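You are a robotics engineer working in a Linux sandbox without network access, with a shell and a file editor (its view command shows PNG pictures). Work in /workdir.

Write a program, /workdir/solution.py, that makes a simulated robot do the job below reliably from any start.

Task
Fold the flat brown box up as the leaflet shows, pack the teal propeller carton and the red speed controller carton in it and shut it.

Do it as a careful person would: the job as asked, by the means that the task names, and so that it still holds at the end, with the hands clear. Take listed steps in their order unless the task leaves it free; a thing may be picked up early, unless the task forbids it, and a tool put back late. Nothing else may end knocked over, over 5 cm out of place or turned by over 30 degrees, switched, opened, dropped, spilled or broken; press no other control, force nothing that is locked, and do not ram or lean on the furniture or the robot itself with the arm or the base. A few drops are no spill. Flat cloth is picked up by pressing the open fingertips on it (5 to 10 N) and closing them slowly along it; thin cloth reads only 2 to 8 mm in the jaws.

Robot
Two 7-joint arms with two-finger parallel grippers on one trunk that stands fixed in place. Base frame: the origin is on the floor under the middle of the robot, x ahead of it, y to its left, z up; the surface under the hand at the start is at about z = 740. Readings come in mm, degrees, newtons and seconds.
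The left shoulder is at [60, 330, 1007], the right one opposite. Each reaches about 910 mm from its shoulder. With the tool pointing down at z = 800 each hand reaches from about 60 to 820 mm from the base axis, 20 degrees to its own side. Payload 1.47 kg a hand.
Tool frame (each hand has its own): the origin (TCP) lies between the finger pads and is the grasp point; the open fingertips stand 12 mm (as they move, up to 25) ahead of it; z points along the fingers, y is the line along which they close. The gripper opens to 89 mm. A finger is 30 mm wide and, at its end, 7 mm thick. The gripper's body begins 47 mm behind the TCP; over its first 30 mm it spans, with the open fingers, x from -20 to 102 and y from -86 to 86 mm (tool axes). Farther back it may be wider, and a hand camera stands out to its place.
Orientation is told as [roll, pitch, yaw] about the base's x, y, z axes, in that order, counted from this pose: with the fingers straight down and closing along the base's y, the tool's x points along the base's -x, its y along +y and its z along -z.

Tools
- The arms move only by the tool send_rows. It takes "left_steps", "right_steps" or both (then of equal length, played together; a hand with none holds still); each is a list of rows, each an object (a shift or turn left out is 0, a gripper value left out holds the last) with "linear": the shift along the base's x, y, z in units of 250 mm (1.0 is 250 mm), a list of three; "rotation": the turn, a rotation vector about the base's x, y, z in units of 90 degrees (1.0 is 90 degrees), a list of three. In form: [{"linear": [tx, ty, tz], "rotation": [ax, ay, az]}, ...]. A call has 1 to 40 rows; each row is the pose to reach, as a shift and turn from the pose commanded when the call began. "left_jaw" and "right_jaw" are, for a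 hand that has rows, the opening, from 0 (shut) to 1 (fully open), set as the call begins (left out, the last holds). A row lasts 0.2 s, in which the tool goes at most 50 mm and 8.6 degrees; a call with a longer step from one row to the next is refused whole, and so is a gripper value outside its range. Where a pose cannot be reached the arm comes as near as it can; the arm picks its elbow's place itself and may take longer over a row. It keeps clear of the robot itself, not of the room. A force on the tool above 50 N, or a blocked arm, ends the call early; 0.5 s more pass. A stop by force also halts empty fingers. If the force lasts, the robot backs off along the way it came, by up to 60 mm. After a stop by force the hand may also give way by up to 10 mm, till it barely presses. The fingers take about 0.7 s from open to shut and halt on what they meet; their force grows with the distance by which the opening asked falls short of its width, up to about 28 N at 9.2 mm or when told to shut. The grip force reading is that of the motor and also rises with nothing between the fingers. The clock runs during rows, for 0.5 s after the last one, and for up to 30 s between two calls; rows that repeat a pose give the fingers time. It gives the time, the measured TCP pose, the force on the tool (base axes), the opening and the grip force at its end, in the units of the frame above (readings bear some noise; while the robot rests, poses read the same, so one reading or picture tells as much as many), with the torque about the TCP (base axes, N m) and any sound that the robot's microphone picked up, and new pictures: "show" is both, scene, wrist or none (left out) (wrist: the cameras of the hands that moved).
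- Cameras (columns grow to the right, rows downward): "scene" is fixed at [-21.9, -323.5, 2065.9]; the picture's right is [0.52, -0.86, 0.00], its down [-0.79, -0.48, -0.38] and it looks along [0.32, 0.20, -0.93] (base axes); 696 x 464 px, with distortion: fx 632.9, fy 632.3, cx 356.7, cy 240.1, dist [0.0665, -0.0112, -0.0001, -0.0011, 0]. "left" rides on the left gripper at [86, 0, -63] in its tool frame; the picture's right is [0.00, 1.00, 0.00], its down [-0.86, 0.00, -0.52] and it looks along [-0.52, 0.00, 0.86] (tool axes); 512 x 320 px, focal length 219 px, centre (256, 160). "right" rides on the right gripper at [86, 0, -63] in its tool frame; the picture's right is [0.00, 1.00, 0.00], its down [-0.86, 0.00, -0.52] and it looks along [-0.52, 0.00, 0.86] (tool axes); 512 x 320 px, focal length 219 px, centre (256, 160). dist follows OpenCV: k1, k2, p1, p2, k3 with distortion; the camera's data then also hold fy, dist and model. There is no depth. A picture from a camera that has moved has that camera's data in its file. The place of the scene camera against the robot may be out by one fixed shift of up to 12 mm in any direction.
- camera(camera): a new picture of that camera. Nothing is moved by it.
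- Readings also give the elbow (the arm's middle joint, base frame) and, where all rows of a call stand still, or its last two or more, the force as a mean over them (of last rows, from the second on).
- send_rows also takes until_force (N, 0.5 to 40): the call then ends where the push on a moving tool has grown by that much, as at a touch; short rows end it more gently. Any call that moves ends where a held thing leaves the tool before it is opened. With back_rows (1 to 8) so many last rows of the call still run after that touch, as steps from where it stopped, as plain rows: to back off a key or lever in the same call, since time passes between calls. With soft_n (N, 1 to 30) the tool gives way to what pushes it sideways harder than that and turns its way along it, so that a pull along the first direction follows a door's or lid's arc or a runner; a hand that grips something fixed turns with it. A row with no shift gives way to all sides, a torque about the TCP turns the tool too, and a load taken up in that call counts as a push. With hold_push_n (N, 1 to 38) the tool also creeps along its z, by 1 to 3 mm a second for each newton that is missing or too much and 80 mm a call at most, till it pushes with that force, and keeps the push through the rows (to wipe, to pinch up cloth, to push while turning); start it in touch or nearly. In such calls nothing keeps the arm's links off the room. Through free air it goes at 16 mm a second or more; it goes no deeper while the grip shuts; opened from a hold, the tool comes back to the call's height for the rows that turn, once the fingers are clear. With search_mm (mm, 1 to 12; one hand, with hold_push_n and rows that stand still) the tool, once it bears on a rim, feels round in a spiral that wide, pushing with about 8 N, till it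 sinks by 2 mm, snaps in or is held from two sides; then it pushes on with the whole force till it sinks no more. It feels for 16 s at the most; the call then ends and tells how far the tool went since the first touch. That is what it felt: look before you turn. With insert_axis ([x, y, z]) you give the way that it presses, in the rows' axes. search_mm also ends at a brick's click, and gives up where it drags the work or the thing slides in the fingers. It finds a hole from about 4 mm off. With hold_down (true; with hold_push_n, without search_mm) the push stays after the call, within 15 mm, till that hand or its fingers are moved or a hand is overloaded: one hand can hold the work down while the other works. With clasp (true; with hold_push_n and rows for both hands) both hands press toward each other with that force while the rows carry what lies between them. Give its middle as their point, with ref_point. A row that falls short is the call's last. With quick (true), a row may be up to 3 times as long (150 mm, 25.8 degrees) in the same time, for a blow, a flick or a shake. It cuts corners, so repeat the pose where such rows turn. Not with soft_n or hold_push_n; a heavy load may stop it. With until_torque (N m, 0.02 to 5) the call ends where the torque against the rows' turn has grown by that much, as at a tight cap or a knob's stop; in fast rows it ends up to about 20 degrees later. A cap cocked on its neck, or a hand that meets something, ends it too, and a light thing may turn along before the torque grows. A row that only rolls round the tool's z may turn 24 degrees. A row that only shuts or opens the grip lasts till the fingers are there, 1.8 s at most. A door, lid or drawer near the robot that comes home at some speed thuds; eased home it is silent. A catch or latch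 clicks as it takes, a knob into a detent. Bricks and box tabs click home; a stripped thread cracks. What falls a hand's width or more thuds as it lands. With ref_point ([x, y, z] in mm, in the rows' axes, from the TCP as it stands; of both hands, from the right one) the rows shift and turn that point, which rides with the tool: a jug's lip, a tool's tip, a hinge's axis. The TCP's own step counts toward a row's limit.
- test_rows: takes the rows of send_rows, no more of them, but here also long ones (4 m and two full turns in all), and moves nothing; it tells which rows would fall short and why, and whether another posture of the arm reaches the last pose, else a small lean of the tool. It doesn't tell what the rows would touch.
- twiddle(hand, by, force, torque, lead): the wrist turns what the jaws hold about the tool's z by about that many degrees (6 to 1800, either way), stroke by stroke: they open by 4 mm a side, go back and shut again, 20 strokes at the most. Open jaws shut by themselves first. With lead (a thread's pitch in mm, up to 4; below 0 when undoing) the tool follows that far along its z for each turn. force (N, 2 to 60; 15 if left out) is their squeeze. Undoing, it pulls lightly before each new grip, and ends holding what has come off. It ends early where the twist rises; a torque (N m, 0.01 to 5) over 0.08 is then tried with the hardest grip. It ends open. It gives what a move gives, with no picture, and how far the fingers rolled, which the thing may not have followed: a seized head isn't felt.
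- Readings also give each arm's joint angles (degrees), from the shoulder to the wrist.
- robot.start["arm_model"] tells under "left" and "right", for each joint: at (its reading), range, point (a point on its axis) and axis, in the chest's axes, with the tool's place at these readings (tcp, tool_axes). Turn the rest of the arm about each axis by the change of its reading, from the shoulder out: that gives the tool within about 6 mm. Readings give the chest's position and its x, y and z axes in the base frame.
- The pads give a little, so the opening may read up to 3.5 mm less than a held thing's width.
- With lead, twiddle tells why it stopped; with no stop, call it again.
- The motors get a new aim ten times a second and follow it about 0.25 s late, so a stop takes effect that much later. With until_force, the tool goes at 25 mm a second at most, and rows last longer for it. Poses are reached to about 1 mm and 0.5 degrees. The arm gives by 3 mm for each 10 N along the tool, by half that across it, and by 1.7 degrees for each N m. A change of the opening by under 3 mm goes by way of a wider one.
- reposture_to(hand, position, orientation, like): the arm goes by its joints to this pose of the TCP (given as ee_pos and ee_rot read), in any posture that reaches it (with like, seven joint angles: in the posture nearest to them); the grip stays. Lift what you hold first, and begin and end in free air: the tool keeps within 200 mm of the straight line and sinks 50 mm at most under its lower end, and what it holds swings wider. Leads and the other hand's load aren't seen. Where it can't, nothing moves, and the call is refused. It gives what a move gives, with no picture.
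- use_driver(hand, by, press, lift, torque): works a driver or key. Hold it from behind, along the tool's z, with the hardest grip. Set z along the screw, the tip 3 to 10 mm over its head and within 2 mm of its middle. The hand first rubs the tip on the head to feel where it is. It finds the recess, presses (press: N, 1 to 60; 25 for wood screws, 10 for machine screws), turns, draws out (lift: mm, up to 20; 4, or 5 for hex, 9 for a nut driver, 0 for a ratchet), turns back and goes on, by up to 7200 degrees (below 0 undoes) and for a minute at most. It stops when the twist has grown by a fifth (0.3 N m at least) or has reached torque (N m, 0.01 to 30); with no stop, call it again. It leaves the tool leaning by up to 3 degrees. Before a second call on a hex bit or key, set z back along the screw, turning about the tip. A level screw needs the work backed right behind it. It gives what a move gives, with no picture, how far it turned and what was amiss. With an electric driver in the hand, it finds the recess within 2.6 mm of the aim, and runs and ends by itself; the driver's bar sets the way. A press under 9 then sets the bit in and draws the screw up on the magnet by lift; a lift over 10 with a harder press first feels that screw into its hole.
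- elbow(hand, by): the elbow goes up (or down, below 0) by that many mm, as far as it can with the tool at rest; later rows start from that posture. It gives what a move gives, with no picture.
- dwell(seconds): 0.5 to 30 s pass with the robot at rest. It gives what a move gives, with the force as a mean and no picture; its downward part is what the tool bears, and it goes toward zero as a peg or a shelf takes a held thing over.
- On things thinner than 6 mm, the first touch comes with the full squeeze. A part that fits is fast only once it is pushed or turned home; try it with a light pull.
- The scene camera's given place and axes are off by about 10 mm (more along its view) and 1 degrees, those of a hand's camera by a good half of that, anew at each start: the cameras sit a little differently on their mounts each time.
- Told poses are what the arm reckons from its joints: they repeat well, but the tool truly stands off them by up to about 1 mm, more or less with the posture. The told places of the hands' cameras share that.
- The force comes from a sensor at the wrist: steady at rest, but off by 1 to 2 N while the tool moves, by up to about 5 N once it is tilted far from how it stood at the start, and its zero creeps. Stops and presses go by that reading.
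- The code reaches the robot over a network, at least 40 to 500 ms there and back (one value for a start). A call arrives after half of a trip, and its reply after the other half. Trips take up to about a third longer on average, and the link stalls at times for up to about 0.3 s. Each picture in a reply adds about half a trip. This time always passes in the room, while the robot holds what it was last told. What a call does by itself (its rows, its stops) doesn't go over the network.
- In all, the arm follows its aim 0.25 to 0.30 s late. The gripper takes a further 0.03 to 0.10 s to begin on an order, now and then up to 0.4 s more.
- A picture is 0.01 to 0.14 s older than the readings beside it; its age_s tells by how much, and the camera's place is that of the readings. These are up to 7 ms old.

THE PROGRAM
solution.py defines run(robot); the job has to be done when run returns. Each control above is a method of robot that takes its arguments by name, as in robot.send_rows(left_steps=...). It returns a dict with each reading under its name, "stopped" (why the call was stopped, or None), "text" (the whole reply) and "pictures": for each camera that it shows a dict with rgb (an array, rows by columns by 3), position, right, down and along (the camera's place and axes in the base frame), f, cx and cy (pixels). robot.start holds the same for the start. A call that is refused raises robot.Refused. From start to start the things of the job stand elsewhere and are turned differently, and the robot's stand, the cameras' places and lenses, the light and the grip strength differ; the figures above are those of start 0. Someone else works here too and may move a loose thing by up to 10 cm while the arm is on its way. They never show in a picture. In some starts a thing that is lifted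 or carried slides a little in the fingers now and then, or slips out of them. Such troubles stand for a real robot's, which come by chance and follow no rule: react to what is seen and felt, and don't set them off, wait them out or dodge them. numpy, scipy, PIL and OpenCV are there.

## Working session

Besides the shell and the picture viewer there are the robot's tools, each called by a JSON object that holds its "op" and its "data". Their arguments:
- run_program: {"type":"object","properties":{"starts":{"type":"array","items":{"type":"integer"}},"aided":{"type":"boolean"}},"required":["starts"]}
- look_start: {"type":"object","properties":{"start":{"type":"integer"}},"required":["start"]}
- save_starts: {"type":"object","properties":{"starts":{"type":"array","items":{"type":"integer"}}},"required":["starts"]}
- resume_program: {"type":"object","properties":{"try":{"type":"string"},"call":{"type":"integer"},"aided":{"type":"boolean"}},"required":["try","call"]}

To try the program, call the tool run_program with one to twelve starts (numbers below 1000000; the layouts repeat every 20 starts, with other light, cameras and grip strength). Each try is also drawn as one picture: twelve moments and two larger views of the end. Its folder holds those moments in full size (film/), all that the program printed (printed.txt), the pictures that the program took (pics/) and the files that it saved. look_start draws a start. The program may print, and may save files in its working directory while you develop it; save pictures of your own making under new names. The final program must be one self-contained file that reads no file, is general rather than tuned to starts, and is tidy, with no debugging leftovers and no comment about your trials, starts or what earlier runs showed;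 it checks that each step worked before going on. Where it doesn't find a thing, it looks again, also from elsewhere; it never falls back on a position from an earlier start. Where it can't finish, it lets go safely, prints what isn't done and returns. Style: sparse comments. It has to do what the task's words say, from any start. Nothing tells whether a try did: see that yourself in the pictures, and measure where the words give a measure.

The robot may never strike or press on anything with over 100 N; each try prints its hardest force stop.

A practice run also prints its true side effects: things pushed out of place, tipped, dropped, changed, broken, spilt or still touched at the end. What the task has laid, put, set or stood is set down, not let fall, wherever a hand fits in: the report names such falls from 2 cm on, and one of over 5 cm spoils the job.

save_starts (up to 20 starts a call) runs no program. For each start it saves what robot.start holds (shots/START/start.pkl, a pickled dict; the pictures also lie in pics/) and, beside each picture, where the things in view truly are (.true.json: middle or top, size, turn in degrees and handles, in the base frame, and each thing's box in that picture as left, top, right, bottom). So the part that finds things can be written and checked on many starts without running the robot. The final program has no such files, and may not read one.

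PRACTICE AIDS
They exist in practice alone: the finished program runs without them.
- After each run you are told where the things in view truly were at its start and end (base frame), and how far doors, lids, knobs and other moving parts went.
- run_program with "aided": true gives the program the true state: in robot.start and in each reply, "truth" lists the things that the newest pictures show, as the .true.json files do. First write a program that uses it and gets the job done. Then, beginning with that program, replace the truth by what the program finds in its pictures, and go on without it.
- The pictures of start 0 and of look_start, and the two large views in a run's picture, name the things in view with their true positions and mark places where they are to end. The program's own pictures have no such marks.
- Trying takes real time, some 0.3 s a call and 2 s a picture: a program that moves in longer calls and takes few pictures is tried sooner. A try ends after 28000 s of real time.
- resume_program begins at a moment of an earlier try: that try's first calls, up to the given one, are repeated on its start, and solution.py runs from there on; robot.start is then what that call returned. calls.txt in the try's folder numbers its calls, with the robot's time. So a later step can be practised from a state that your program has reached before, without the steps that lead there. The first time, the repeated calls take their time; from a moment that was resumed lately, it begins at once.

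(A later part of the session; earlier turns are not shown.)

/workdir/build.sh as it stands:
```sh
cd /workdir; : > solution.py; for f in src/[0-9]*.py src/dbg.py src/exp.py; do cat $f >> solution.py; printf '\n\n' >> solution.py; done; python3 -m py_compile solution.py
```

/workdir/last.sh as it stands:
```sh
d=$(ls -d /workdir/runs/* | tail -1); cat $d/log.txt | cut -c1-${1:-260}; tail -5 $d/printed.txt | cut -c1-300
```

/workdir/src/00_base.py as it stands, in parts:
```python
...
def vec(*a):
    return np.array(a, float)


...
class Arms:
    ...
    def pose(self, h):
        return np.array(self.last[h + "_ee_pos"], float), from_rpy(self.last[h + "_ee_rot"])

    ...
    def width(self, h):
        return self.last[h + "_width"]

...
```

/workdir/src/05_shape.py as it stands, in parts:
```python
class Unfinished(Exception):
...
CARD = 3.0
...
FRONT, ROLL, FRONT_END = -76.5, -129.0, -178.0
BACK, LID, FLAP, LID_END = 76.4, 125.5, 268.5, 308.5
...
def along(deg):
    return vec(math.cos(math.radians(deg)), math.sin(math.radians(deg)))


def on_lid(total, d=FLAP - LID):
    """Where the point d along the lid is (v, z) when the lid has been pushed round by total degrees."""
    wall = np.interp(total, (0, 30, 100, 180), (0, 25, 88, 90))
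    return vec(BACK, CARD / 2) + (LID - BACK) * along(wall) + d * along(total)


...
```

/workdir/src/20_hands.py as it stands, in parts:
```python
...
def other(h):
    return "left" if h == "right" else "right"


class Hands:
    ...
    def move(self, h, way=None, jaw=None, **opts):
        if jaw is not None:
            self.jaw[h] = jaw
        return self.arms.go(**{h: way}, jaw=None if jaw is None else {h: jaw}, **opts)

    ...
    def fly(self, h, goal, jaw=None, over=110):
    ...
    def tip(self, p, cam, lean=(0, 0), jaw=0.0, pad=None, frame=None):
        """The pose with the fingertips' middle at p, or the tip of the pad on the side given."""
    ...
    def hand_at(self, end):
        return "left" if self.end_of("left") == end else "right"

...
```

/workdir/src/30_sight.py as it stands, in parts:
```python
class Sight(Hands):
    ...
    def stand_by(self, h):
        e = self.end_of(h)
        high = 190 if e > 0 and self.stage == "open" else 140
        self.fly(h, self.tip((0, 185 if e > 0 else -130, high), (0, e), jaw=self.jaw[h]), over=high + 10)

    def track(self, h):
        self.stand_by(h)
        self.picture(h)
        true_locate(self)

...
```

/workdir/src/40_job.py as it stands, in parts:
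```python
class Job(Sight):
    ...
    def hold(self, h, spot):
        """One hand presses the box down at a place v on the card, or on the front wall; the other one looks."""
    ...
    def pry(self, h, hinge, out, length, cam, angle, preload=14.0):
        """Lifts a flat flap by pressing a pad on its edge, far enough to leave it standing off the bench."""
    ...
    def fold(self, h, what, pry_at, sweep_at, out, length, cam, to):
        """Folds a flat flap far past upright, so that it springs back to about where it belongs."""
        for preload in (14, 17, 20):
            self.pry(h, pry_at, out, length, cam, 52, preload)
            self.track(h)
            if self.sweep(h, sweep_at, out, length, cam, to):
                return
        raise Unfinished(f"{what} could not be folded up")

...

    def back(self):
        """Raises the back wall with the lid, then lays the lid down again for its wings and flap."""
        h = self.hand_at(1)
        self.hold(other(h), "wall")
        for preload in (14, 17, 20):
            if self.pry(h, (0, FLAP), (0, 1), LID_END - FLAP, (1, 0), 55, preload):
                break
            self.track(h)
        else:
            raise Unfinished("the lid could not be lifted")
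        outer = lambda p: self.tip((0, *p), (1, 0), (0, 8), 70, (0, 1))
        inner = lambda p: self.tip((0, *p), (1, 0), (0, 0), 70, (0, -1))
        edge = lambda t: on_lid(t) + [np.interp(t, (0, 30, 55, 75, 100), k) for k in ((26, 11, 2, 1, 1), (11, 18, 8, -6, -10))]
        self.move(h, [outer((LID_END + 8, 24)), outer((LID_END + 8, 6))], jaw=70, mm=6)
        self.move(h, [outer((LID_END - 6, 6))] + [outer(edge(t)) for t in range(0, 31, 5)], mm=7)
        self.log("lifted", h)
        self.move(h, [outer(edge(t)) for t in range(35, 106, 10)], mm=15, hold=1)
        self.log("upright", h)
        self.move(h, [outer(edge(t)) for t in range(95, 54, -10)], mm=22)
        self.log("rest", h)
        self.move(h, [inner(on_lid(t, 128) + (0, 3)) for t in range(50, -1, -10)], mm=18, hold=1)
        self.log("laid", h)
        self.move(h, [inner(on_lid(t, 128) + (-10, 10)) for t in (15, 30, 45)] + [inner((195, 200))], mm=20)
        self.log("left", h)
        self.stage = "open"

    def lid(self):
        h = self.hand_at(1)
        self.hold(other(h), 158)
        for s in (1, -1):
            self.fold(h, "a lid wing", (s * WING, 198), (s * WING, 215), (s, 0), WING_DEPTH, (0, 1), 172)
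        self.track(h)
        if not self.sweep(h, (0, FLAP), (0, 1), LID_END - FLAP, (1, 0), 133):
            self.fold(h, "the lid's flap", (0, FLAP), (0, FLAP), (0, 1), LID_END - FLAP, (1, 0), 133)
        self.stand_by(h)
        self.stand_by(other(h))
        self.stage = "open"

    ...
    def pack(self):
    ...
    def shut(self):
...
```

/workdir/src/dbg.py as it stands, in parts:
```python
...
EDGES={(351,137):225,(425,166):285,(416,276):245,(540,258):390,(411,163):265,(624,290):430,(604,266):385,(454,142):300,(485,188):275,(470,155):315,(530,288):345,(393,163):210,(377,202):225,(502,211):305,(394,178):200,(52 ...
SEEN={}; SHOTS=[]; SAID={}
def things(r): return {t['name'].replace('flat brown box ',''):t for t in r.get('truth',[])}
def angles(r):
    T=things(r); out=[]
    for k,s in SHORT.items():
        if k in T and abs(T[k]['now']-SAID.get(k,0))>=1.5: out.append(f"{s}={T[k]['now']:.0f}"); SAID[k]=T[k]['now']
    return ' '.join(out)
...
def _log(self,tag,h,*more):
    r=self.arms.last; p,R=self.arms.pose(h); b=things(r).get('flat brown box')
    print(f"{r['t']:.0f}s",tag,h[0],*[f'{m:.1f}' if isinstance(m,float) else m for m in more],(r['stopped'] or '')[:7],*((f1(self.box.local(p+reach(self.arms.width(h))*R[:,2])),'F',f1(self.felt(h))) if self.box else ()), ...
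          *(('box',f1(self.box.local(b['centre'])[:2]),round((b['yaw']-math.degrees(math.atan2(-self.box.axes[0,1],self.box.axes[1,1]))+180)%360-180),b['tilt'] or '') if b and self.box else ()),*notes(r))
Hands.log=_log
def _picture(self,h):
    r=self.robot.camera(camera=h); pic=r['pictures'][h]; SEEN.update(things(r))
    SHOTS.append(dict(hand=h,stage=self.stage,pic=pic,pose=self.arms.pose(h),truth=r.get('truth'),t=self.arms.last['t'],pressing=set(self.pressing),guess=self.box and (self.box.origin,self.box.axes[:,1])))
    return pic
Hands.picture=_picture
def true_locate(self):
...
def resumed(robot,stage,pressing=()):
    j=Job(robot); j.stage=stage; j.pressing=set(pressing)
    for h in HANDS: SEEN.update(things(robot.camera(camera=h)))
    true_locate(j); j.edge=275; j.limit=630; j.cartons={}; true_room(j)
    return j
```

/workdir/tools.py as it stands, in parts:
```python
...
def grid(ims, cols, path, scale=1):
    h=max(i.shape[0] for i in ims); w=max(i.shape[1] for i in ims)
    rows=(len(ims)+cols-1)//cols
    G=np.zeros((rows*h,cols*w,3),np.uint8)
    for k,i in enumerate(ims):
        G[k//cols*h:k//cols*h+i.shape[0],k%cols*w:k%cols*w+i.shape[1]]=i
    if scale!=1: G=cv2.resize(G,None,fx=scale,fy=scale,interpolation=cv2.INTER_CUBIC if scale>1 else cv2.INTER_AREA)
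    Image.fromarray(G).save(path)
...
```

{"op": "resume_program", "data": {"try": "runs/039_start8", "call": 146, "aided": true}}

```text
start 8: the program ran to its end; ended at 608 s after 154 calls; force stops 0; side effects: none; picture: runs/041_start8/film.png
truly, at the start (base frame, mm): flat brown box middle [485.0, 188.0, 741.0], turned -176.0 degrees; teal propeller carton middle [389.0, -320.0, 750.0], turned -37.0 degrees; flat brown box inside top [485.0, 186.0, 743.0], turned -176.0 degrees; red speed controller carton middle [493.0, -232.0, 750.0], turned 114.0 degrees; flat brown box right side middle [374.0, 181.0, 741.0], turned to 0.0 degrees (shut 90.0, open 0.0); flat brown box lid flap middle [504.0, -100.0, 741.0], turned to 0.0 degrees (shut 90.0, open 0.0); flat brown box back wall middle [492.0, 87.0, 741.0], turned to -0.0 degrees (shut 90.0, open 0.0); flat brown box right back ear middle [381.0, 80.0, 741.0], turned to 0.0 degrees (shut 90.0, open 0.0); flat brown box front wall middle [479.0, 289.0, 741.0], turned to -0.0 degrees (shut 90.0, open 0.0); flat brown box right front ear middle [368.0, 283.0, 741.0], turned to -0.0 degrees (shut 90.0, open 0.0); flat brown box right lid wing middle [398.0, -19.0, 741.0], turned to 0.0 degrees (shut 90.0, open 0.0); flat brown box wall top middle [477.0, 317.0, 741.0], turned to -0.0 degrees (shut 90.0, open 0.0); flat brown box left side middle [596.0, 195.0, 741.0], turned to 0.0 degrees (shut 90.0, open 0.0); flat brown box lid middle [498.0, -9.0, 741.0], turned to 0.0 degrees (shut 90.0, open 0.0); flat brown box left back ear middle [602.0, 95.0, 741.0], turned to 0.0 degrees (shut 90.0, open 0.0); flat brown box inner wall middle [475.0, 344.0, 741.0], turned to 0.0 degrees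 (shut 90.0, open 0.0)
truly, at the end (base frame, mm): flat brown box middle [441.0, 204.0, 742.0], turned -180.0 degrees; teal propeller carton middle [472.0, 196.0, 753.0], turned 90.0 degrees; flat brown box inside top [441.0, 202.0, 743.0], turned -180.0 degrees; red speed controller carton middle [404.0, 203.0, 753.0], turned 180.0 degrees; flat brown box lid flap middle [442.0, -18.0, 858.0], turned to 67.6 degrees (shut 90.0, open 0.0); flat brown box lid middle [441.0, 26.0, 791.0], turned to 43.5 degrees (shut 90.0, open 0.0); flat brown box wall top middle [440.0, 278.0, 791.0], turned to 77.7 degrees (shut 90.0, open 0.0); flat brown box right lid wing middle [361.0, 36.0, 806.0], turned to 93.7 degrees (shut 90.0, open 0.0); flat brown box left lid wing middle [522.0, 37.0, 806.0], turned to 93.6 degrees (shut 90.0, open 0.0); flat brown box front wall middle [440.0, 281.0, 766.0], turned to 89.6 degrees (shut 90.0, open 0.0); flat brown box inner wall middle [440.0, 274.0, 768.0], turned to 101.3 degrees (shut 90.0, open 0.0); flat brown box left front ear middle [498.0, 278.0, 767.0], turned to 89.6 degrees (shut 90.0, open 0.0); flat brown box back wall middle [441.0, 103.0, 742.0], turned to -0.2 degrees (shut 90.0, open 0.0); flat brown box right back ear middle [381.0, 132.0, 767.0], turned to 94.0 degrees (shut 90.0, open 0.0); flat brown box left back ear middle [500.0, 133.0, 767.0], turned to 93.5 degrees (shut 90.0, open 0.0); flat brown box right side middle [353.0, 204.0, 766.0], turned to 88.7 degrees (shut 90.0, open 0.0)
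truly, parts that move: flat brown box right side turns from 90 (shut) to 0 (open) degrees: 0 at the start, 0 to 160.5 on the way, 88.7 at the end; flat brown box lid flap turns from 90 (shut) to 0 (open) degrees: 0 at the start, 0 to 129.5 on the way, 67.6 at the end; flat brown box back wall turns from 90 (shut) to 0 (open) degrees: -0 at the start, -1.9 to 0.4 on the way, -0.2 at the end; flat brown box right back ear turns from 90 (shut) to 0 (open) degrees: 0 at the start, -76.8 to 172.1 on the way, 94 at the end; flat brown box front wall turns from 90 (shut) to 0 (open) degrees: -0 at the start, -0.1 to 91.7 on the way, 89.6 at the end; flat brown box right front ear turns from 90 (shut) to 0 (open) degrees: -0 at the start, -76.8 to 172.1 on the way, 89.6 at the end; flat brown box right lid wing turns from 90 (shut) to 0 (open) degrees: 0 at the start, 0 to 172 on the way, 93.7 at the end; flat brown box wall top turns from 90 (shut) to 0 (open) degrees: -0 at the start, -0 to 80.3 on the way, 77.7 at the end
```

```bash
cd /workdir && ./last.sh 170
```

```text
303s roll l -39 66  [-0.4 -39.4 66.7] F [-0.6 -2.8 3.1] sL=84 sR=83 efL=107 efR=103 ebL=94 ebR=94 fw=92 top=18 in=58 box [1.0 -0.0] 0 
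304s roll l -43 57  [-0.0 -41.5 58.4] F [-0.7 0.5 4.0] efL=95 efR=94 fw=88 in=74 box [1.0 -0.0] 0 
305s roll l -46 49  [0.3 -44.6 50.7] F [-0.8 0.4 4.0] fw=86 in=90 box [1.0 -0.0] 0 
307s roll l -45 42  [0.1 -43.0 43.9] F [-0.8 0.0 4.3] efR=93 fw=90 in=100 box [1.0 -0.0] 0 
308s roll l -43 34  [0.6 -41.3 35.9] F [-0.5 0.0 3.5] efL=92 efR=91 in=112 box [1.0 -0.0] 0 
310s roll l -46 24  [1.7 -42.8 30.3] F [-2.7 3.4 11.3] sR=84 efL=90 efR=90 top=21 in=116 box [1.0 -0.0] 0 
311s roll l -54 18  [2.6 -46.1 26.1] F [-3.4 11.3 15.2] top=30 in=118 box [1.0 -1.0] 0 
312s wedge l -59.2 18  [2.7 -51.5 22.7] F [0.8 10.1 7.8] sL=86 sR=86 top=39 in=120 box [0.9 -3.0] 0 
314s wedge l -63.5 18  [2.6 -56.2 20.4] F [2.2 9.4 3.4] top=47 in=123 box [0.9 -4.0] 0 
315s wedge l -67.3 18  [1.8 -60.1 19.5] F [1.8 10.4 2.1] top=52 box [0.9 -6.0] 1 
316s wedge l -69.8 15  [1.8 -61.9 18.8] F [0.3 12.8 7.1] top=57 box [0.9 -6.0] 1 
317s wedge l -71.4 12  [2.0 -62.2 16.9] F [-1.1 15.0 9.2] top=59 in=121 box [0.9 -7.0] 1 
318s wedge l -71.7 9  [2.1 -62.4 14.1] F [0.3 14.4 9.3]  box [0.9 -7.0] 1 
319s wedge l -72.5 6  [2.1 -62.8 12.5] F [-3.4 15.3 13.7] top=60 in=119 box [0.9 -7.0] 1 
320s wedge l -73.7 3  [2.4 -63.1 12.2] F [-6.0 16.8 19.9] sL=88 sR=88 top=63 in=117 box [0.9 -7.0] 1 
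321s wedge l -75.2 0  [2.5 -63.4 11.9] F [-6.5 19.9 23.8] top=67 in=113 box [0.9 -8.0] 1 
322s wedge l -75.0 -3  [3.0 -63.6 10.3] F [-9.4 18.7 28.9] top=80 in=100 box [1.9 -8.0] 1  heard: click, click
326s rolled l ['click', 'click']  [-0.1 -39.9 120.3] F [-0.2 -0.2 0.0] top=78 box [1.9 -8.0] 1 
338s touch l -1.8 stopped [0.5 -79.1 50.2] F [-0.4 -0.6 1.1]  box [0.0 0.0] 0 
341s hold l  [2.4 -81.8 48.1] F [-8.8 -2.2 29.9]  box [0.0 0.0] 0 
350s bench r 0.6 stopped [0.5 296.3 3.0] F [-0.1 -0.5 0.0]  box [1.0 1.0] 0 
353s preload r -9.1 12.1  [1.6 287.3 2.9] F [-1.0 11.8 2.6]  box [2.0 -1.0] 0 
358s pried r 10.9  [1.6 269.2 35.4] F [-1.9 8.7 5.9] flap=53 box [2.0 -2.0] -1 
368s lifted r  [1.5 221.3 118.0] F [0.8 2.3 0.5] lid=16 flap=45 box [3.0 -2.0] -1 
373s upright r  [1.1 7.6 183.6] F [-0.2 -0.3 -0.2] lid=33 box [3.0 -2.0] -1 
376s rest r  [0.2 159.1 167.4] F [-0.0 -0.4 -0.2] flap=24 box [3.0 -1.0] -1 
380s laid r  [0.3 288.6 4.8] F [-0.2 -0.2 -0.1] lid=1 box [3.0 -1.0] -1 
384s left r  [0.7 229.9 199.6] F [-0.1 -0.4 -0.1] lid=11 box [3.0 -1.0] -1 
399s touch l 2.3 stopped [0.2 159.1 5.3] F [-0.5 -0.4 1.8] bw=-2 lid=4 box [-4.9 4.1] 1 1
402s hold l  [0.3 158.6 3.0] F [-11.7 -3.1 32.7]  box [-4.9 4.1] 1 2
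408s bench r 0.6 stopped [110.8 198.3 3.0] F [-0.3 0.0 -0.4]  box [0.0 0.0] 0 2
411s preload r -10.9 13.2  [100.6 198.3 6.4] F [13.2 -2.0 -0.3] wL=6 box [0.0 1.0] 0 2
416s pried r 7.7  [82.7 198.5 36.7] F [6.9 0.6 3.0] wL=56 box [0.0 1.0] 0 2
428s swept r 4.2  [28.3 215.2 9.5] F [1.9 1.4 2.7] wL=172 box [0.0 0.0] 0 2
432s back r  [94.1 215.6 73.3] F [-0.1 0.0 -0.7] wL=94 box [0.0 0.0] 0 2
436s bench r 0.9 stopped [-112.5 197.9 3.3] F [0.0 0.0 -0.7]  box [0.0 0.0] 0 2
440s preload r -14.1 13.1  [-97.2 198.4 2.7] F [-13.3 2.3 5.9]  box [3.0 -0.0] 0 2
446s pried r 12.8  [-81.4 199.3 32.6] F [-11.5 2.8 5.2] wR=48 box [4.0 -0.0] 1 2
457s swept r 3.7  [-29.2 214.7 9.6] F [-2.8 -0.5 2.9] wR=172 box [0.0 0.0] 0 1
461s back r  [-95.7 215.9 73.0] F [-0.1 -0.1 -0.8] wR=94 box [0.0 0.0] 0 1
470s swept r 3.5  [-0.5 229.7 27.7] F [0.2 3.6 -0.1] flap=130 box [0.0 0.0] 0 1
473s back r  [-0.9 280.8 72.2] F [0.0 0.0 -0.8] flap=67 box [0.0 0.0] 0 1
504s gripped r 39.4  [-50.2 524.3 3.4] F [0.1 -0.1 0.0] lid=10 box [0.0 0.0] 0 
510s carried r 39.4  [31.9 7.7 68.5] F [-0.0 0.1 -0.2]  box [0.0 0.0] 0 
514s down r 39.4 stopped [31.7 8.3 6.2] F [0.2 0.1 0.3] bw=0 box [0.0 0.0] 0 
534s gripped r 49.1  [53.3 436.2 2.7] F [-0.2 -0.2 -0.2]  box [0.0 0.0] 0 
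540s carried r 49.1  [-36.4 0.5 67.5] F [0.4 0.0 -0.6]  box [0.0 0.0] 0 
544s down r 49.1 stopped [-35.8 1.0 10.3] F [0.1 -0.1 0.2]  box [0.0 0.0] 0 
559s touch l -0.9 stopped [-0.6 -78.8 51.1] F [-0.2 -0.8 0.9]  box [0.0 0.0] 0 
562s hold l  [2.3 -81.7 48.3] F [-8.8 -3.1 29.8]  box [0.0 0.0] 0 
577s upright r  [0.7 75.3 157.0] F [-0.1 0.4 0.4] lid=86 flap=79 box [0.0 0.0] 0 
581s over r  [0.2 50.8 81.4] F [-0.2 0.3 -0.2] lid=44 box [0.0 0.0] 0 
585s low r  [0.8 50.7 65.8] F [-0.2 -0.0 -0.1]  box [1.0 0.0] 0 
588s tucked l  [0.1 -75.0 72.3] F [-0.2 -0.6 0.3]  box [1.0 0.0] 0 
590s entered r  [0.4 47.7 55.3] F [-0.2 -0.1 0.0]  box [1.0 0.0] 0 
594s pressed l  [-0.2 -62.2 64.5] F [-0.2 -0.7 0.6]  box [1.0 0.0] 0 
602s home l 1.7 stopped [-0.7 -64.5 53.7] F [-0.7 -0.6 1.0] flap=68 box [1.0 0.0] 0 
603s free l  [-1.1 -64.5 111.6] F [-0.2 -0.5 -0.1]  box [1.0 0.0] 0 
```

View /workdir/runs/041_start8/film.png

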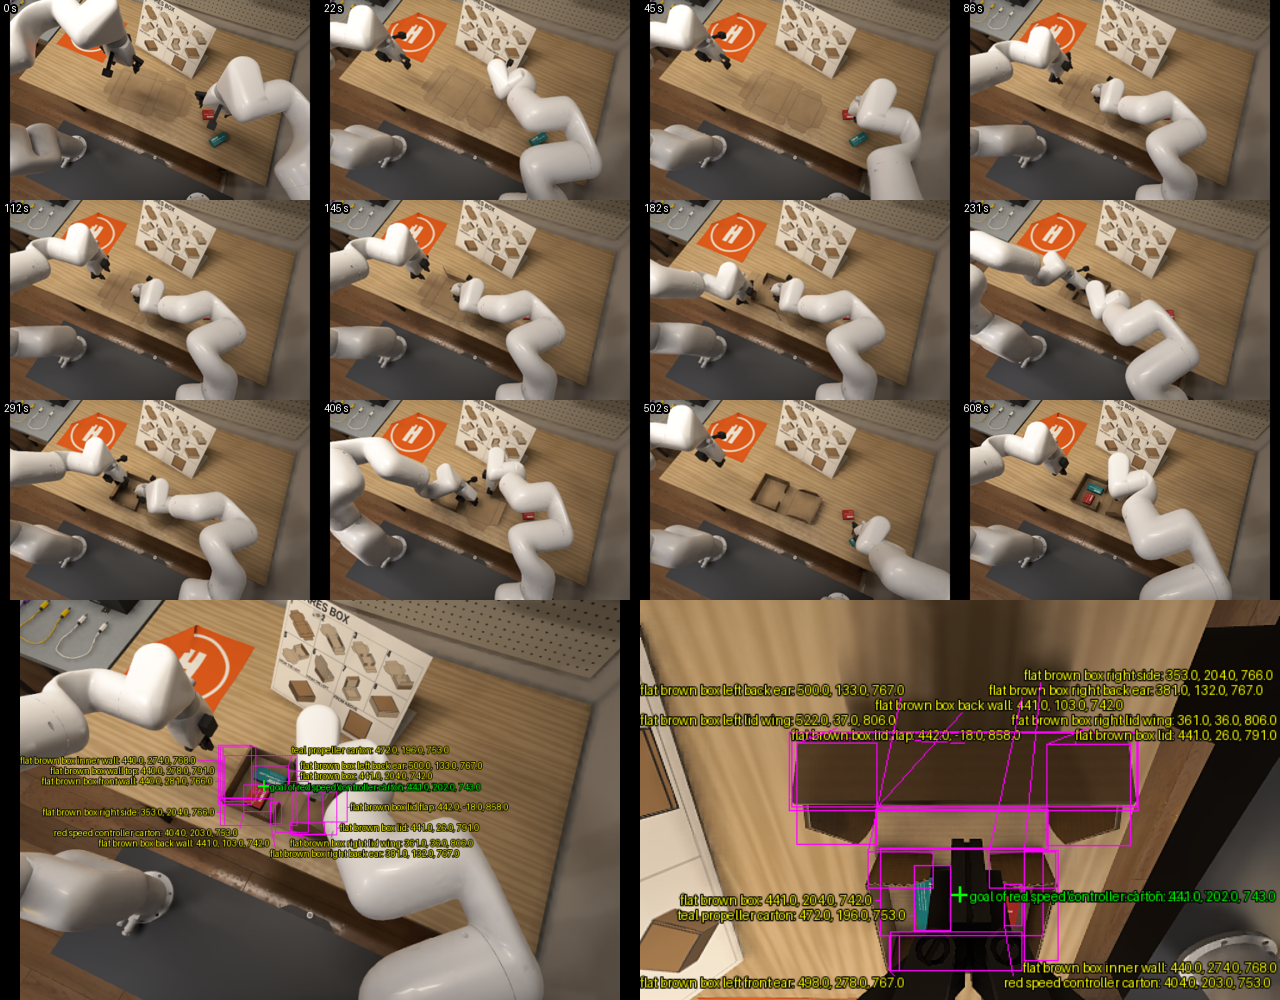

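```bash
cd /workdir && for r in runs/02[89]* runs/03[0-3]*; do echo == $r; grep -E "bw=[1-9]" $r/log.txt | head -5 | sed -E 's/(sL|sR|efL|efR|ebL|ebR|fw|top|in)=[-0-9]+ //g' | cut -c1-170; done; cat old/exp_lid.py | head -50
```

```text
== runs/028_start8
== runs/029_start8
== runs/030_start8
== runs/031_start8
389s lift r [212.0, -287.1, 1259.0]  [0.6 253.8 81.3] F [-0.0 0.3 -0.9] bw=12 lid=9 wL=93 wR=90 flap=82 [0.0 0.0] 0 
391s lift r [227.0, -241.9, 1237.0]  [-0.1 220.5 135.2] F [0.2 0.5 -1.0] bw=28 lid=12 wL=93 wR=90 flap=76 [0.0 0.0] 0 
393s lift r [237.8, -154.9, 1169.0]  [0.6 168.8 176.3] F [0.3 0.6 0.3] bw=48 lid=12 wL=93 wR=90 flap=70 [0.0 0.0] 0 
396s lower r  [0.4 245.0 94.5] F [0.1 0.4 0.4] bw=22 lid=2 wL=93 wR=90 flap=90 [0.0 0.0] 0 
397s open r  [0.6 245.0 94.7] F [-0.2 -0.1 0.0] bw=15 wL=93 wR=90 flap=90 [0.0 0.0] 0 
== runs/032_start8
405s close r 15  [0.8 279.0 15.3] F [-0.1 -0.2 -0.3] bw=15 wL=93 wR=90 flap=90 [0.0 0.0] 0 
407s close r 30  [0.2 261.7 58.5] F [-0.0 1.3 0.5] bw=26 lid=3 wL=93 wR=90 flap=90 [0.1 -1.0] 0 
408s close r 45  [0.7 235.4 94.2] F [0.2 2.4 0.9] bw=36 lid=7 wL=93 wR=90 flap=90 [0.1 -1.0] 0 
410s close r 60  [0.3 202.1 122.1] F [-0.0 1.4 0.3] bw=47 lid=11 wL=93 wR=90 flap=90 [0.1 -1.0] 0 
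411s close r 75  [0.4 163.0 140.5] F [-0.4 1.6 0.9] bw=59 lid=12 wL=93 wR=90 flap=90 [0.1 -1.0] 1 
== runs/033_start8
407s touch l stopped [0.1 -78.9 51.7] F [-0.3 -0.4 0.9] bw=14 wL=93 wR=90 flap=90 [0.0 0.0] 0 
408s press l  [0.4 -78.8 51.3] F [-6.8 0.2 16.3] bw=14 wL=93 wR=90 flap=90 [0.0 0.0] 0 
410s hold l  [0.8 -78.8 51.1] F [-9.3 -0.9 25.0] bw=14 wL=93 wR=90 flap=90 [1.0 0.1] 0 
421s close r 90  [-0.5 103.7 157.4] F [0.1 0.4 -0.2] bw=79 lid=10 wL=93 wR=90 flap=90 [1.0 0.1] 0 
423s close r 105  [-0.2 69.4 152.1] F [0.2 0.9 0.1] bw=91 lid=12 wL=93 wR=90 flap=90 [1.0 0.1] 0 
def chain(bw,lid,flap,d=143,f=0):
    p=vec(76.4,1.5); a=0
    for ang,l in ((bw,49.1),(lid,d),(flap,f)):
        a+=ang; p=p+l*vec(math.cos(math.radians(a)),math.sin(math.radians(a)))
    return p,a
def grip_side(j,h,s):
    at=lambda d,jaw: j.tip((s*86.5,-30,30+d),(0,-1),(0,-25),jaw)
    j.fly(h,at(45,36),36,over=130)
    j.move(h,at(0,0),mm=15); j.move(h,j.arms.cmd[h],jaw=0,hold=3)
    j.log('gripside',h,j.arms.width(h))
def up(j,h):
    e=j.arms.last[h+'_elbow']; t=j.arms.last['t']
    j.arms.last=j.robot.elbow(hand=h,by=150); print('elbow',e,j.arms.last[h+'_elbow'],j.arms.last['t']-t,notes(j.arms.last))
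def hold_wall(j,h,push=25):
    at=lambda z: j.tip((0,-79,z),(0,-1),(0,-10))
    j.fly(h,at(66),0,over=110)
    j.move(h,at(44),mm=2.5,until_force=3); j.log('touch',h)
    j.move(h,j.shifted(h,j.box.way((0,-1,-push*0.3))),mm=4); j.log('press',h)
    j.move(h,j.arms.cmd[h],hold=3,hold_push_n=push,hold_down=True); j.arms.cmd[h]=j.arms.pose(h); j.log('hold',h)
def lid_pose(j,t,d,back=0):
    bw=np.interp(t,(0,30,100,180),(0,25,88,90))
    if t<=90:
        p,a=chain(bw,t-bw,0); p=p+(16.5+back,-min(35,p[1]-15))
    else:
        p,a=chain(bw,t-bw,0,d); s,c=math.sin(math.radians(a)),math.cos(math.radians(a))
        p=p+(1.5*s+15,-1.5*c)
    return j.tip((0,*p),(0,1))
@quiet
def run(robot):
    j=Job(robot); j.table=740.; true_locate(j)
    at=lambda z,v=-52: j.tip((0,v,z),(0,-1),(0,-15))
    j.move('left',[at(100,-110),at(100)],mm=15); j.log('over','left')
    for z in (75,68,62,58,55,52,49,46):
        j.move('left',at(z),mm=4,hold=1); j.log('press','left',z)
        if j.felt('left')[2]>14: break
    j.move('right',[j.shifted('right',15*Z),j.shifted('right',j.box.way((0,100,60)))],mm=15,hold=3); j.log('off','right')
    for z in (54,58,65,110):
        j.move('left',at(z),mm=5,hold=3); j.log('free','left',z)
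    j.move('left',at(150,-150)); j.arms.last=robot.dwell(seconds=15); j.move('left',at(160,-150)); j.log('later','left')
```

```bash
cd /workdir && awk '$2>355 && $2<386' runs/041_start8/calls.txt | tr '\n' ';' && cat > src/exp.py <<'EOF'
@quiet
def run(robot):
    j=resumed(robot,"tray",["left"]); h="right"; self=j
    j.jaw["right"]=40
    outer = lambda p: self.tip((0, *p), (1, 0), (0, 8), 70, (0, 1))
    edge = lambda t: on_lid(t) + [np.interp(t, (0, 30, 55, 75, 100), k) for k in ((26, 11, 2, 1, 1), (11, 18, 8, -6, -10))]
    self.move(h, [outer((LID_END + 8, 24)), outer((LID_END + 8, 6))], jaw=70, mm=6)
    self.move(h, [outer((LID_END - 6, 6))],mm=7)
    for t in (0,5,10,15,20,30,45,60,80,100):
        self.move(h, outer(edge(t)), mm=7, hold=1, show="scene")
        self.log("lifted", h, t, edge(t).round(), [k for k in ('back wall','lid','lid flap') if k in things(self.arms.last)])
EOF
./build.sh
```

```text
183 355.5 s send_rows;184 357.0 s send_rows;185 358.5 s send_rows;186 360.4 s send_rows;187 362.4 s send_rows;188 367.5 s send_rows;189 373.0 s send_rows;190 375.7 s send_rows;191 379.6 s send_rows;192 383.7 s send_rows;
```

{"op": "resume_program", "data": {"try": "runs/041_start8", "call": 186, "aided": true}}

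```text
start 8: the program ran to its end; ended at 386 s after 14 calls; force stops 0; side effects: spares box front is still touched; spares box roll is still touched; picture: runs/042_start8/film.png
truly, at the start (base frame, mm): flat brown box middle [485.0, 188.0, 741.0], turned -176.0 degrees; teal propeller carton middle [389.0, -320.0, 750.0], turned -37.0 degrees; flat brown box inside top [485.0, 186.0, 743.0], turned -176.0 degrees; red speed controller carton middle [493.0, -232.0, 750.0], turned 114.0 degrees; flat brown box right side middle [374.0, 181.0, 741.0], turned to 0.0 degrees (shut 90.0, open 0.0); flat brown box lid flap middle [504.0, -100.0, 741.0], turned to 0.0 degrees (shut 90.0, open 0.0); flat brown box back wall middle [492.0, 87.0, 741.0], turned to -0.0 degrees (shut 90.0, open 0.0); flat brown box right back ear middle [381.0, 80.0, 741.0], turned to 0.0 degrees (shut 90.0, open 0.0); flat brown box front wall middle [479.0, 289.0, 741.0], turned to -0.0 degrees (shut 90.0, open 0.0); flat brown box right front ear middle [368.0, 283.0, 741.0], turned to -0.0 degrees (shut 90.0, open 0.0); flat brown box right lid wing middle [398.0, -19.0, 741.0], turned to 0.0 degrees (shut 90.0, open 0.0); flat brown box wall top middle [477.0, 317.0, 741.0], turned to -0.0 degrees (shut 90.0, open 0.0); flat brown box left side middle [596.0, 195.0, 741.0], turned to 0.0 degrees (shut 90.0, open 0.0); flat brown box lid middle [498.0, -9.0, 741.0], turned to 0.0 degrees (shut 90.0, open 0.0); flat brown box left back ear middle [602.0, 95.0, 741.0], turned to 0.0 degrees (shut 90.0, open 0.0); flat brown box inner wall middle [475.0, 344.0, 741.0], turned to 0.0 degrees (shut 90.0, open 0.0)
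truly, at the end (base frame, mm): flat brown box middle [443.0, 208.0, 741.0], turned 179.0 degrees; flat brown box inside top [443.0, 207.0, 743.0], turned 179.0 degrees; red speed controller carton middle [493.0, -232.0, 750.0], turned 114.0 degrees; flat brown box wall top middle [444.0, 281.0, 791.0], turned to 78.1 degrees (shut 90.0, open 0.0); flat brown box front wall middle [444.0, 285.0, 766.0], turned to 90.5 degrees (shut 90.0, open 0.0); flat brown box inner wall middle [444.0, 278.0, 768.0], turned to 100.9 degrees (shut 90.0, open 0.0); flat brown box left front ear middle [502.0, 281.0, 767.0], turned to 90.3 degrees (shut 90.0, open 0.0); flat brown box left side middle [530.0, 207.0, 766.0], turned to 88.8 degrees (shut 90.0, open 0.0); flat brown box right side middle [356.0, 210.0, 766.0], turned to 88.8 degrees (shut 90.0, open 0.0); flat brown box left back ear middle [502.0, 136.0, 767.0], turned to 93.6 degrees (shut 90.0, open 0.0); flat brown box right back ear middle [383.0, 138.0, 767.0], turned to 94.1 degrees (shut 90.0, open 0.0); flat brown box back wall middle [442.0, 107.0, 741.0], turned to -0.0 degrees (shut 90.0, open 0.0); flat brown box lid middle [441.0, 24.0, 782.0], turned to 34.2 degrees (shut 90.0, open 0.0); flat brown box right lid wing middle [340.0, 22.0, 784.0], turned to 0.0 degrees (shut 90.0, open 0.0); flat brown box left lid wing middle [541.0, 20.0, 784.0], turned to 0.0 degrees (shut 90.0, open 0.0); flat brown box lid flap middle [440.0, -46.0, 839.0], turned to 25.3 degrees (shut 90.0, open 0.0)
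truly, parts that move: flat brown box right side turns from 90 (shut) to 0 (open) degrees: 0 at the start, 0 to 88.8 on the way, 88.8 at the end; flat brown box lid flap turns from 90 (shut) to 0 (open) degrees: 0 at the start, 0 to 53.4 on the way, 25.3 at the end; flat brown box back wall turns from 90 (shut) to 0 (open) degrees: -0 at the start, -1 to 13.6 on the way, -0 at the end; flat brown box right back ear turns from 90 (shut) to 0 (open) degrees: 0 at the start, 0 to 94.3 on the way, 94.1 at the end; flat brown box front wall turns from 90 (shut) to 0 (open) degrees: -0 at the start, -0 to 91.7 on the way, 90.5 at the end; flat brown box right front ear turns from 90 (shut) to 0 (open) degrees: -0 at the start, -0 to 102.6 on the way, 90.3 at the end; flat brown box right lid wing turns from 90 (shut) to 0 (open) degrees: 0 at the start, 0 to 0 on the way, 0 at the end; flat brown box wall top turns from 90 (shut) to 0 (open) degrees: -0 at the start, -0 to 80.3 on the way, 78.1 at the end
```

```bash
cd /workdir && ./last.sh 200; python3 - <<'EOF'
from tools import *
import glob
d=sorted(glob.glob('runs/*'))[-1]
ps=sorted(glob.glob(d+'/pics/*scene.png'))[-9:]
grid([np.array(Image.open(p).convert('RGB'))[130:400,230:530] for p in ps],3,'tmp/a.png',1.3)
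EOF
```

```text
366s lifted r 0 [294.  12.] ['back wall', 'lid', 'lid flap']  [0.0 265.4 18.4] F [-2.3 9.3 4.2] sL=89 sR=89 ebL=94 ebR=94 fw=90 top=78 in=101 flap=36 box [1.0 -0.0] 0 
367s lifted r 5 [291.  30.] ['back wall', 'lid', 'lid flap']  [-0.1 258.9 34.5] F [-0.8 3.5 0.1] lid=3 flap=47 box [1.0 -0.0] 0 
369s lifted r 10 [287.  47.] ['back wall', 'lid', 'lid flap']  [-0.0 254.1 51.5] F [-1.0 3.6 0.5] bw=2 lid=6 flap=49 box [1.0 -0.0] 0 
371s lifted r 15 [281.  64.] ['back wall', 'lid', 'lid flap']  [-0.0 248.2 68.9] F [-0.4 2.6 0.6] bw=5 lid=8 box [1.0 -0.0] 0 
372s lifted r 20 [274.  80.] ['back wall', 'lid', 'lid flap']  [0.1 240.8 85.3] F [0.1 3.0 0.4] bw=8 lid=10 box [1.0 -0.0] 0 
374s lifted r 30 [256. 112.] ['back wall', 'lid', 'lid flap']  [0.0 221.8 117.9] F [0.1 2.4 0.8] bw=14 lid=16 box [1.0 -0.0] 0 
377s lifted r 45 [222. 145.] ['back wall', 'lid', 'lid flap']  [-0.2 187.3 150.3] F [0.3 2.1 1.1] bw=11 lid=36 flap=44 box [1.0 -0.0] 0 
380s lifted r 60 [180. 169.] ['back wall', 'lid', 'lid flap']  [-0.5 145.7 173.6] F [0.1 1.1 0.5] lid=56 flap=34 box [1.0 -0.0] 0 
383s lifted r 80 [119. 182.] ['back wall', 'lid', 'lid flap']  [-0.3 84.1 186.8] F [0.2 0.5 0.4] lid=76 flap=31 box [1.0 -0.0] 0 
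386s lifted r 100 [ 54. 181.] ['back wall', 'lid', 'lid flap']  [-0.5 19.4 185.4] F [-0.1 0.0 -0.4] bw=-0 lid=34 flap=25 box [1.0 1.0] 0 
```

View /workdir/tmp/a.png

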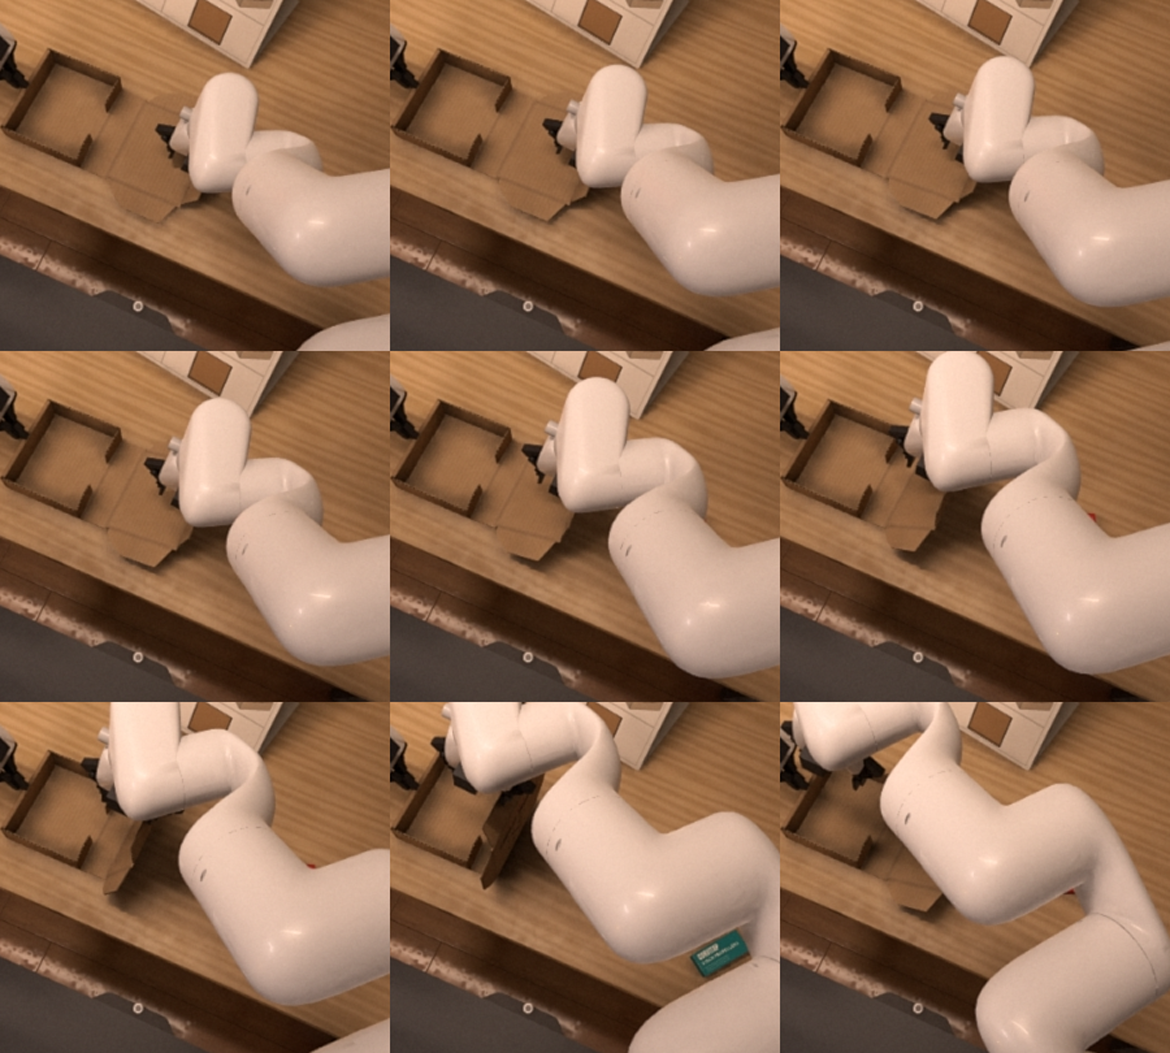

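```bash
cd /workdir && awk '$2>320 && $2<332' runs/041_start8/calls.txt | tr '\n' ';' && python3 - <<'EOF'
s=open('src/40_job.py').read()
a=s.index('    def back(self):'); b=s.index('    def lid(self):')
s=s[:a]+'''    def swing(self, h, start, angles):
        """Grips the lid's flap and swings it about the back wall's foot, taut so that the lid stays straight."""
        def at(t, taut, out=0.0):
            flap = 65 + max(0.0, t - 10) * 0.68
            p = vec(BACK, CARD / 2) + (FLAP - BACK + taut) * along(t) + (15 + out) * along(flap)
            return self.tip((0, *p), (1, 0), (0, 90 - flap))

        self.fly(h, at(start, 0), 80, over=100 + 3 * start)
        self.move(h, at(start, 0), jaw=0, hold=4)
        self.log("flap", h, self.arms.width(h))
        held = self.arms.width(h) > 1.2
        if held:
            for t in angles:
                self.move(h, at(t, 4 if t > 0 else 0), mm=14, hold=1)
                self.log("swing", h, t)
            held, start = self.arms.width(h) > 1.2, angles[-1]
        self.move(h, self.arms.cmd[h], jaw=50, hold=2)
        self.move(h, [at(start, 0, 20), at(start + 20, 15, 50)], mm=20)
        self.log("left", h)
        return held

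    def back(self):
        """Raises the back wall with the lid, then lays the lid down again for its wings and flap."""
        h = self.hand_at(1)
        self.hold(other(h), 30)
        for preload in (14, 17, 20):
            self.pry(h, (0, FLAP), (0, 1), LID_END - FLAP, (1, 0), 55, preload)
            self.track(h)
            if self.swing(h, 0, [*range(10, 91, 10), 75, 60, 45, 30, 15, 0]):
                self.stage = "open"
                return
        raise Unfinished("the back wall could not be raised")

'''+s[b:]
s=s.replace('''        for preload in (14, 17, 20):
            self.track(h)
            if self.pry(h, (0, ROLL)''','''        for preload in (14, 17, 20):
            self.track(h)
            if self.pry(h, (0, ROLL)''')
open('src/40_job.py','w').write(s)
EOF
cat > src/exp.py <<'EOF'
@quiet
def run(robot):
    j=resumed(robot,"tray",["right"])
    j.back(); j.lid(); j.pack(); j.shut()
    j.stand_by(j.hand_at(-1)); j.track(j.hand_at(1)); j.track(j.hand_at(-1))
EOF
python3 - <<'EOF'
s=open('/workdir/src/dbg.py').read()
s=s.replace("    return pic\n","    self.robot.camera(camera='scene') if False else None\n    return pic\n") if False else s
open('/workdir/src/dbg.py','w').write(s)
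EOF
./build.sh
```

```text
165 320.3 s send_rows;166 321.4 s send_rows;167 322.5 s send_rows;168 326.2 s send_rows;169 328.3 s send_rows;
```

```bash
cd /workdir && python3 - <<'EOF'
s=open('src/dbg.py').read()
s=s.replace("    r=self.arms.last; p,R=self.arms.pose(h); b=","    r=self.arms.last\n    if tag in DEEP: r=dict(r,truth=self.robot.camera(camera='scene')['truth']+r['truth'])\n    p,R=self.arms.pose(h); b=")
s=s.replace("SEEN={};","DEEP=set(); SEEN={};")
open('src/dbg.py','w').write(s)
EOF
sed -i 's/    j=resumed(robot,"tray",\["right"\])/    j=resumed(robot,"tray",["right"]); DEEP.update(("flap","swing","left","upright","over","low","tucked","entered","pressed","home","free"))/' src/exp.py; ./build.sh
```

```text
(no output)
```

{"op": "resume_program", "data": {"try": "runs/041_start8", "call": 168, "aided": true}}

```text
start 8: the program ran to its end; ended at 513 s after 110 calls; force stops 1, the hardest at 50 N; side effects: none; picture: runs/043_start8/film.png
truly, at the start (base frame, mm): flat brown box middle [485.0, 188.0, 741.0], turned -176.0 degrees; teal propeller carton middle [389.0, -320.0, 750.0], turned -37.0 degrees; flat brown box inside top [485.0, 186.0, 743.0], turned -176.0 degrees; red speed controller carton middle [493.0, -232.0, 750.0], turned 114.0 degrees; flat brown box right side middle [374.0, 181.0, 741.0], turned to 0.0 degrees (shut 90.0, open 0.0); flat brown box lid flap middle [504.0, -100.0, 741.0], turned to 0.0 degrees (shut 90.0, open 0.0); flat brown box back wall middle [492.0, 87.0, 741.0], turned to -0.0 degrees (shut 90.0, open 0.0); flat brown box right back ear middle [381.0, 80.0, 741.0], turned to 0.0 degrees (shut 90.0, open 0.0); flat brown box front wall middle [479.0, 289.0, 741.0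], turned to -0.0 degrees (shut 90.0, open 0.0); flat brown box right front ear middle [368.0, 283.0, 741.0], turned to -0.0 degrees (shut 90.0, open 0.0); flat brown box right lid wing middle [398.0, -19.0, 741.0], turned to 0.0 degrees (shut 90.0, open 0.0); flat brown box wall top middle [477.0, 317.0, 741.0], turned to -0.0 degrees (shut 90.0, open 0.0); flat brown box left side middle [596.0, 195.0, 741.0], turned to 0.0 degrees (shut 90.0, open 0.0); flat brown box lid middle [498.0, -9.0, 741.0], turned to 0.0 degrees (shut 90.0, open 0.0); flat brown box left back ear middle [602.0, 95.0, 741.0], turned to 0.0 degrees (shut 90.0, open 0.0); flat brown box inner wall middle [475.0, 344.0, 741.0], turned to 0.0 degrees (shut 90.0, open 0.0)
truly, at the end (base frame, mm): flat brown box middle [447.0, 208.0, 741.0], turned 179.0 degrees; flat brown box inside top [447.0, 206.0, 743.0], turned 179.0 degrees; red speed controller carton middle [493.0, -232.0, 750.0], turned 114.0 degrees; flat brown box right side middle [359.0, 209.0, 766.0], turned to 88.6 degrees (shut 90.0, open 0.0); flat brown box wall top middle [447.0, 282.0, 791.0], turned to 77.8 degrees (shut 90.0, open 0.0); flat brown box right back ear middle [386.0, 137.0, 767.0], turned to 93.8 degrees (shut 90.0, open 0.0); flat brown box inner wall middle [447.0, 278.0, 768.0], turned to 101.2 degrees (shut 90.0, open 0.0); flat brown box front wall middle [447.0, 285.0, 766.0], turned to 89.6 degrees (shut 90.0, open 0.0); flat brown box left back ear middle [505.0, 136.0, 767.0], turned to 93.4 degrees (shut 90.0, open 0.0); flat brown box left front ear middle [505.0, 281.0, 767.0], turned to 89.6 degrees (shut 90.0, open 0.0); flat brown box back wall middle [445.0, 107.0, 745.0], turned to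 8.0 degrees (shut 90.0, open 0.0); flat brown box left side middle [534.0, 207.0, 766.0], turned to 88.6 degrees (shut 90.0, open 0.0); flat brown box right lid wing middle [363.0, 12.0, 777.0], turned to 93.6 degrees (shut 90.0, open 0.0); flat brown box lid middle [444.0, 12.0, 758.0], turned to -0.3 degrees (shut 90.0, open 0.0); flat brown box left lid wing middle [525.0, 10.0, 777.0], turned to 93.2 degrees (shut 90.0, open 0.0); flat brown box lid flap middle [443.0, -62.0, 787.0], turned to 72.5 degrees (shut 90.0, open 0.0)
truly, parts that move: flat brown box right side turns from 90 (shut) to 0 (open) degrees: 0 at the start, 0 to 88.7 on the way, 88.6 at the end; flat brown box lid flap turns from 90 (shut) to 0 (open) degrees: 0 at the start, 0 to 136.5 on the way, 72.5 at the end; flat brown box back wall turns from 90 (shut) to 0 (open) degrees: -0 at the start, -0 to 79.5 on the way, 8 at the end; flat brown box right back ear turns from 90 (shut) to 0 (open) degrees: 0 at the start, 0 to 94.3 on the way, 93.8 at the end; flat brown box front wall turns from 90 (shut) to 0 (open) degrees: -0 at the start, -0 to 91.7 on the way, 89.6 at the end; flat brown box right front ear turns from 90 (shut) to 0 (open) degrees: -0 at the start, -0 to 102.6 on the way, 89.6 at the end; flat brown box right lid wing turns from 90 (shut) to 0 (open) degrees: 0 at the start, 0 to 171.9 on the way, 93.6 at the end; flat brown box wall top turns from 90 (shut) to 0 (open) degrees: -0 at the start, -0 to 80.3 on the way, 77.8 at the end
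```

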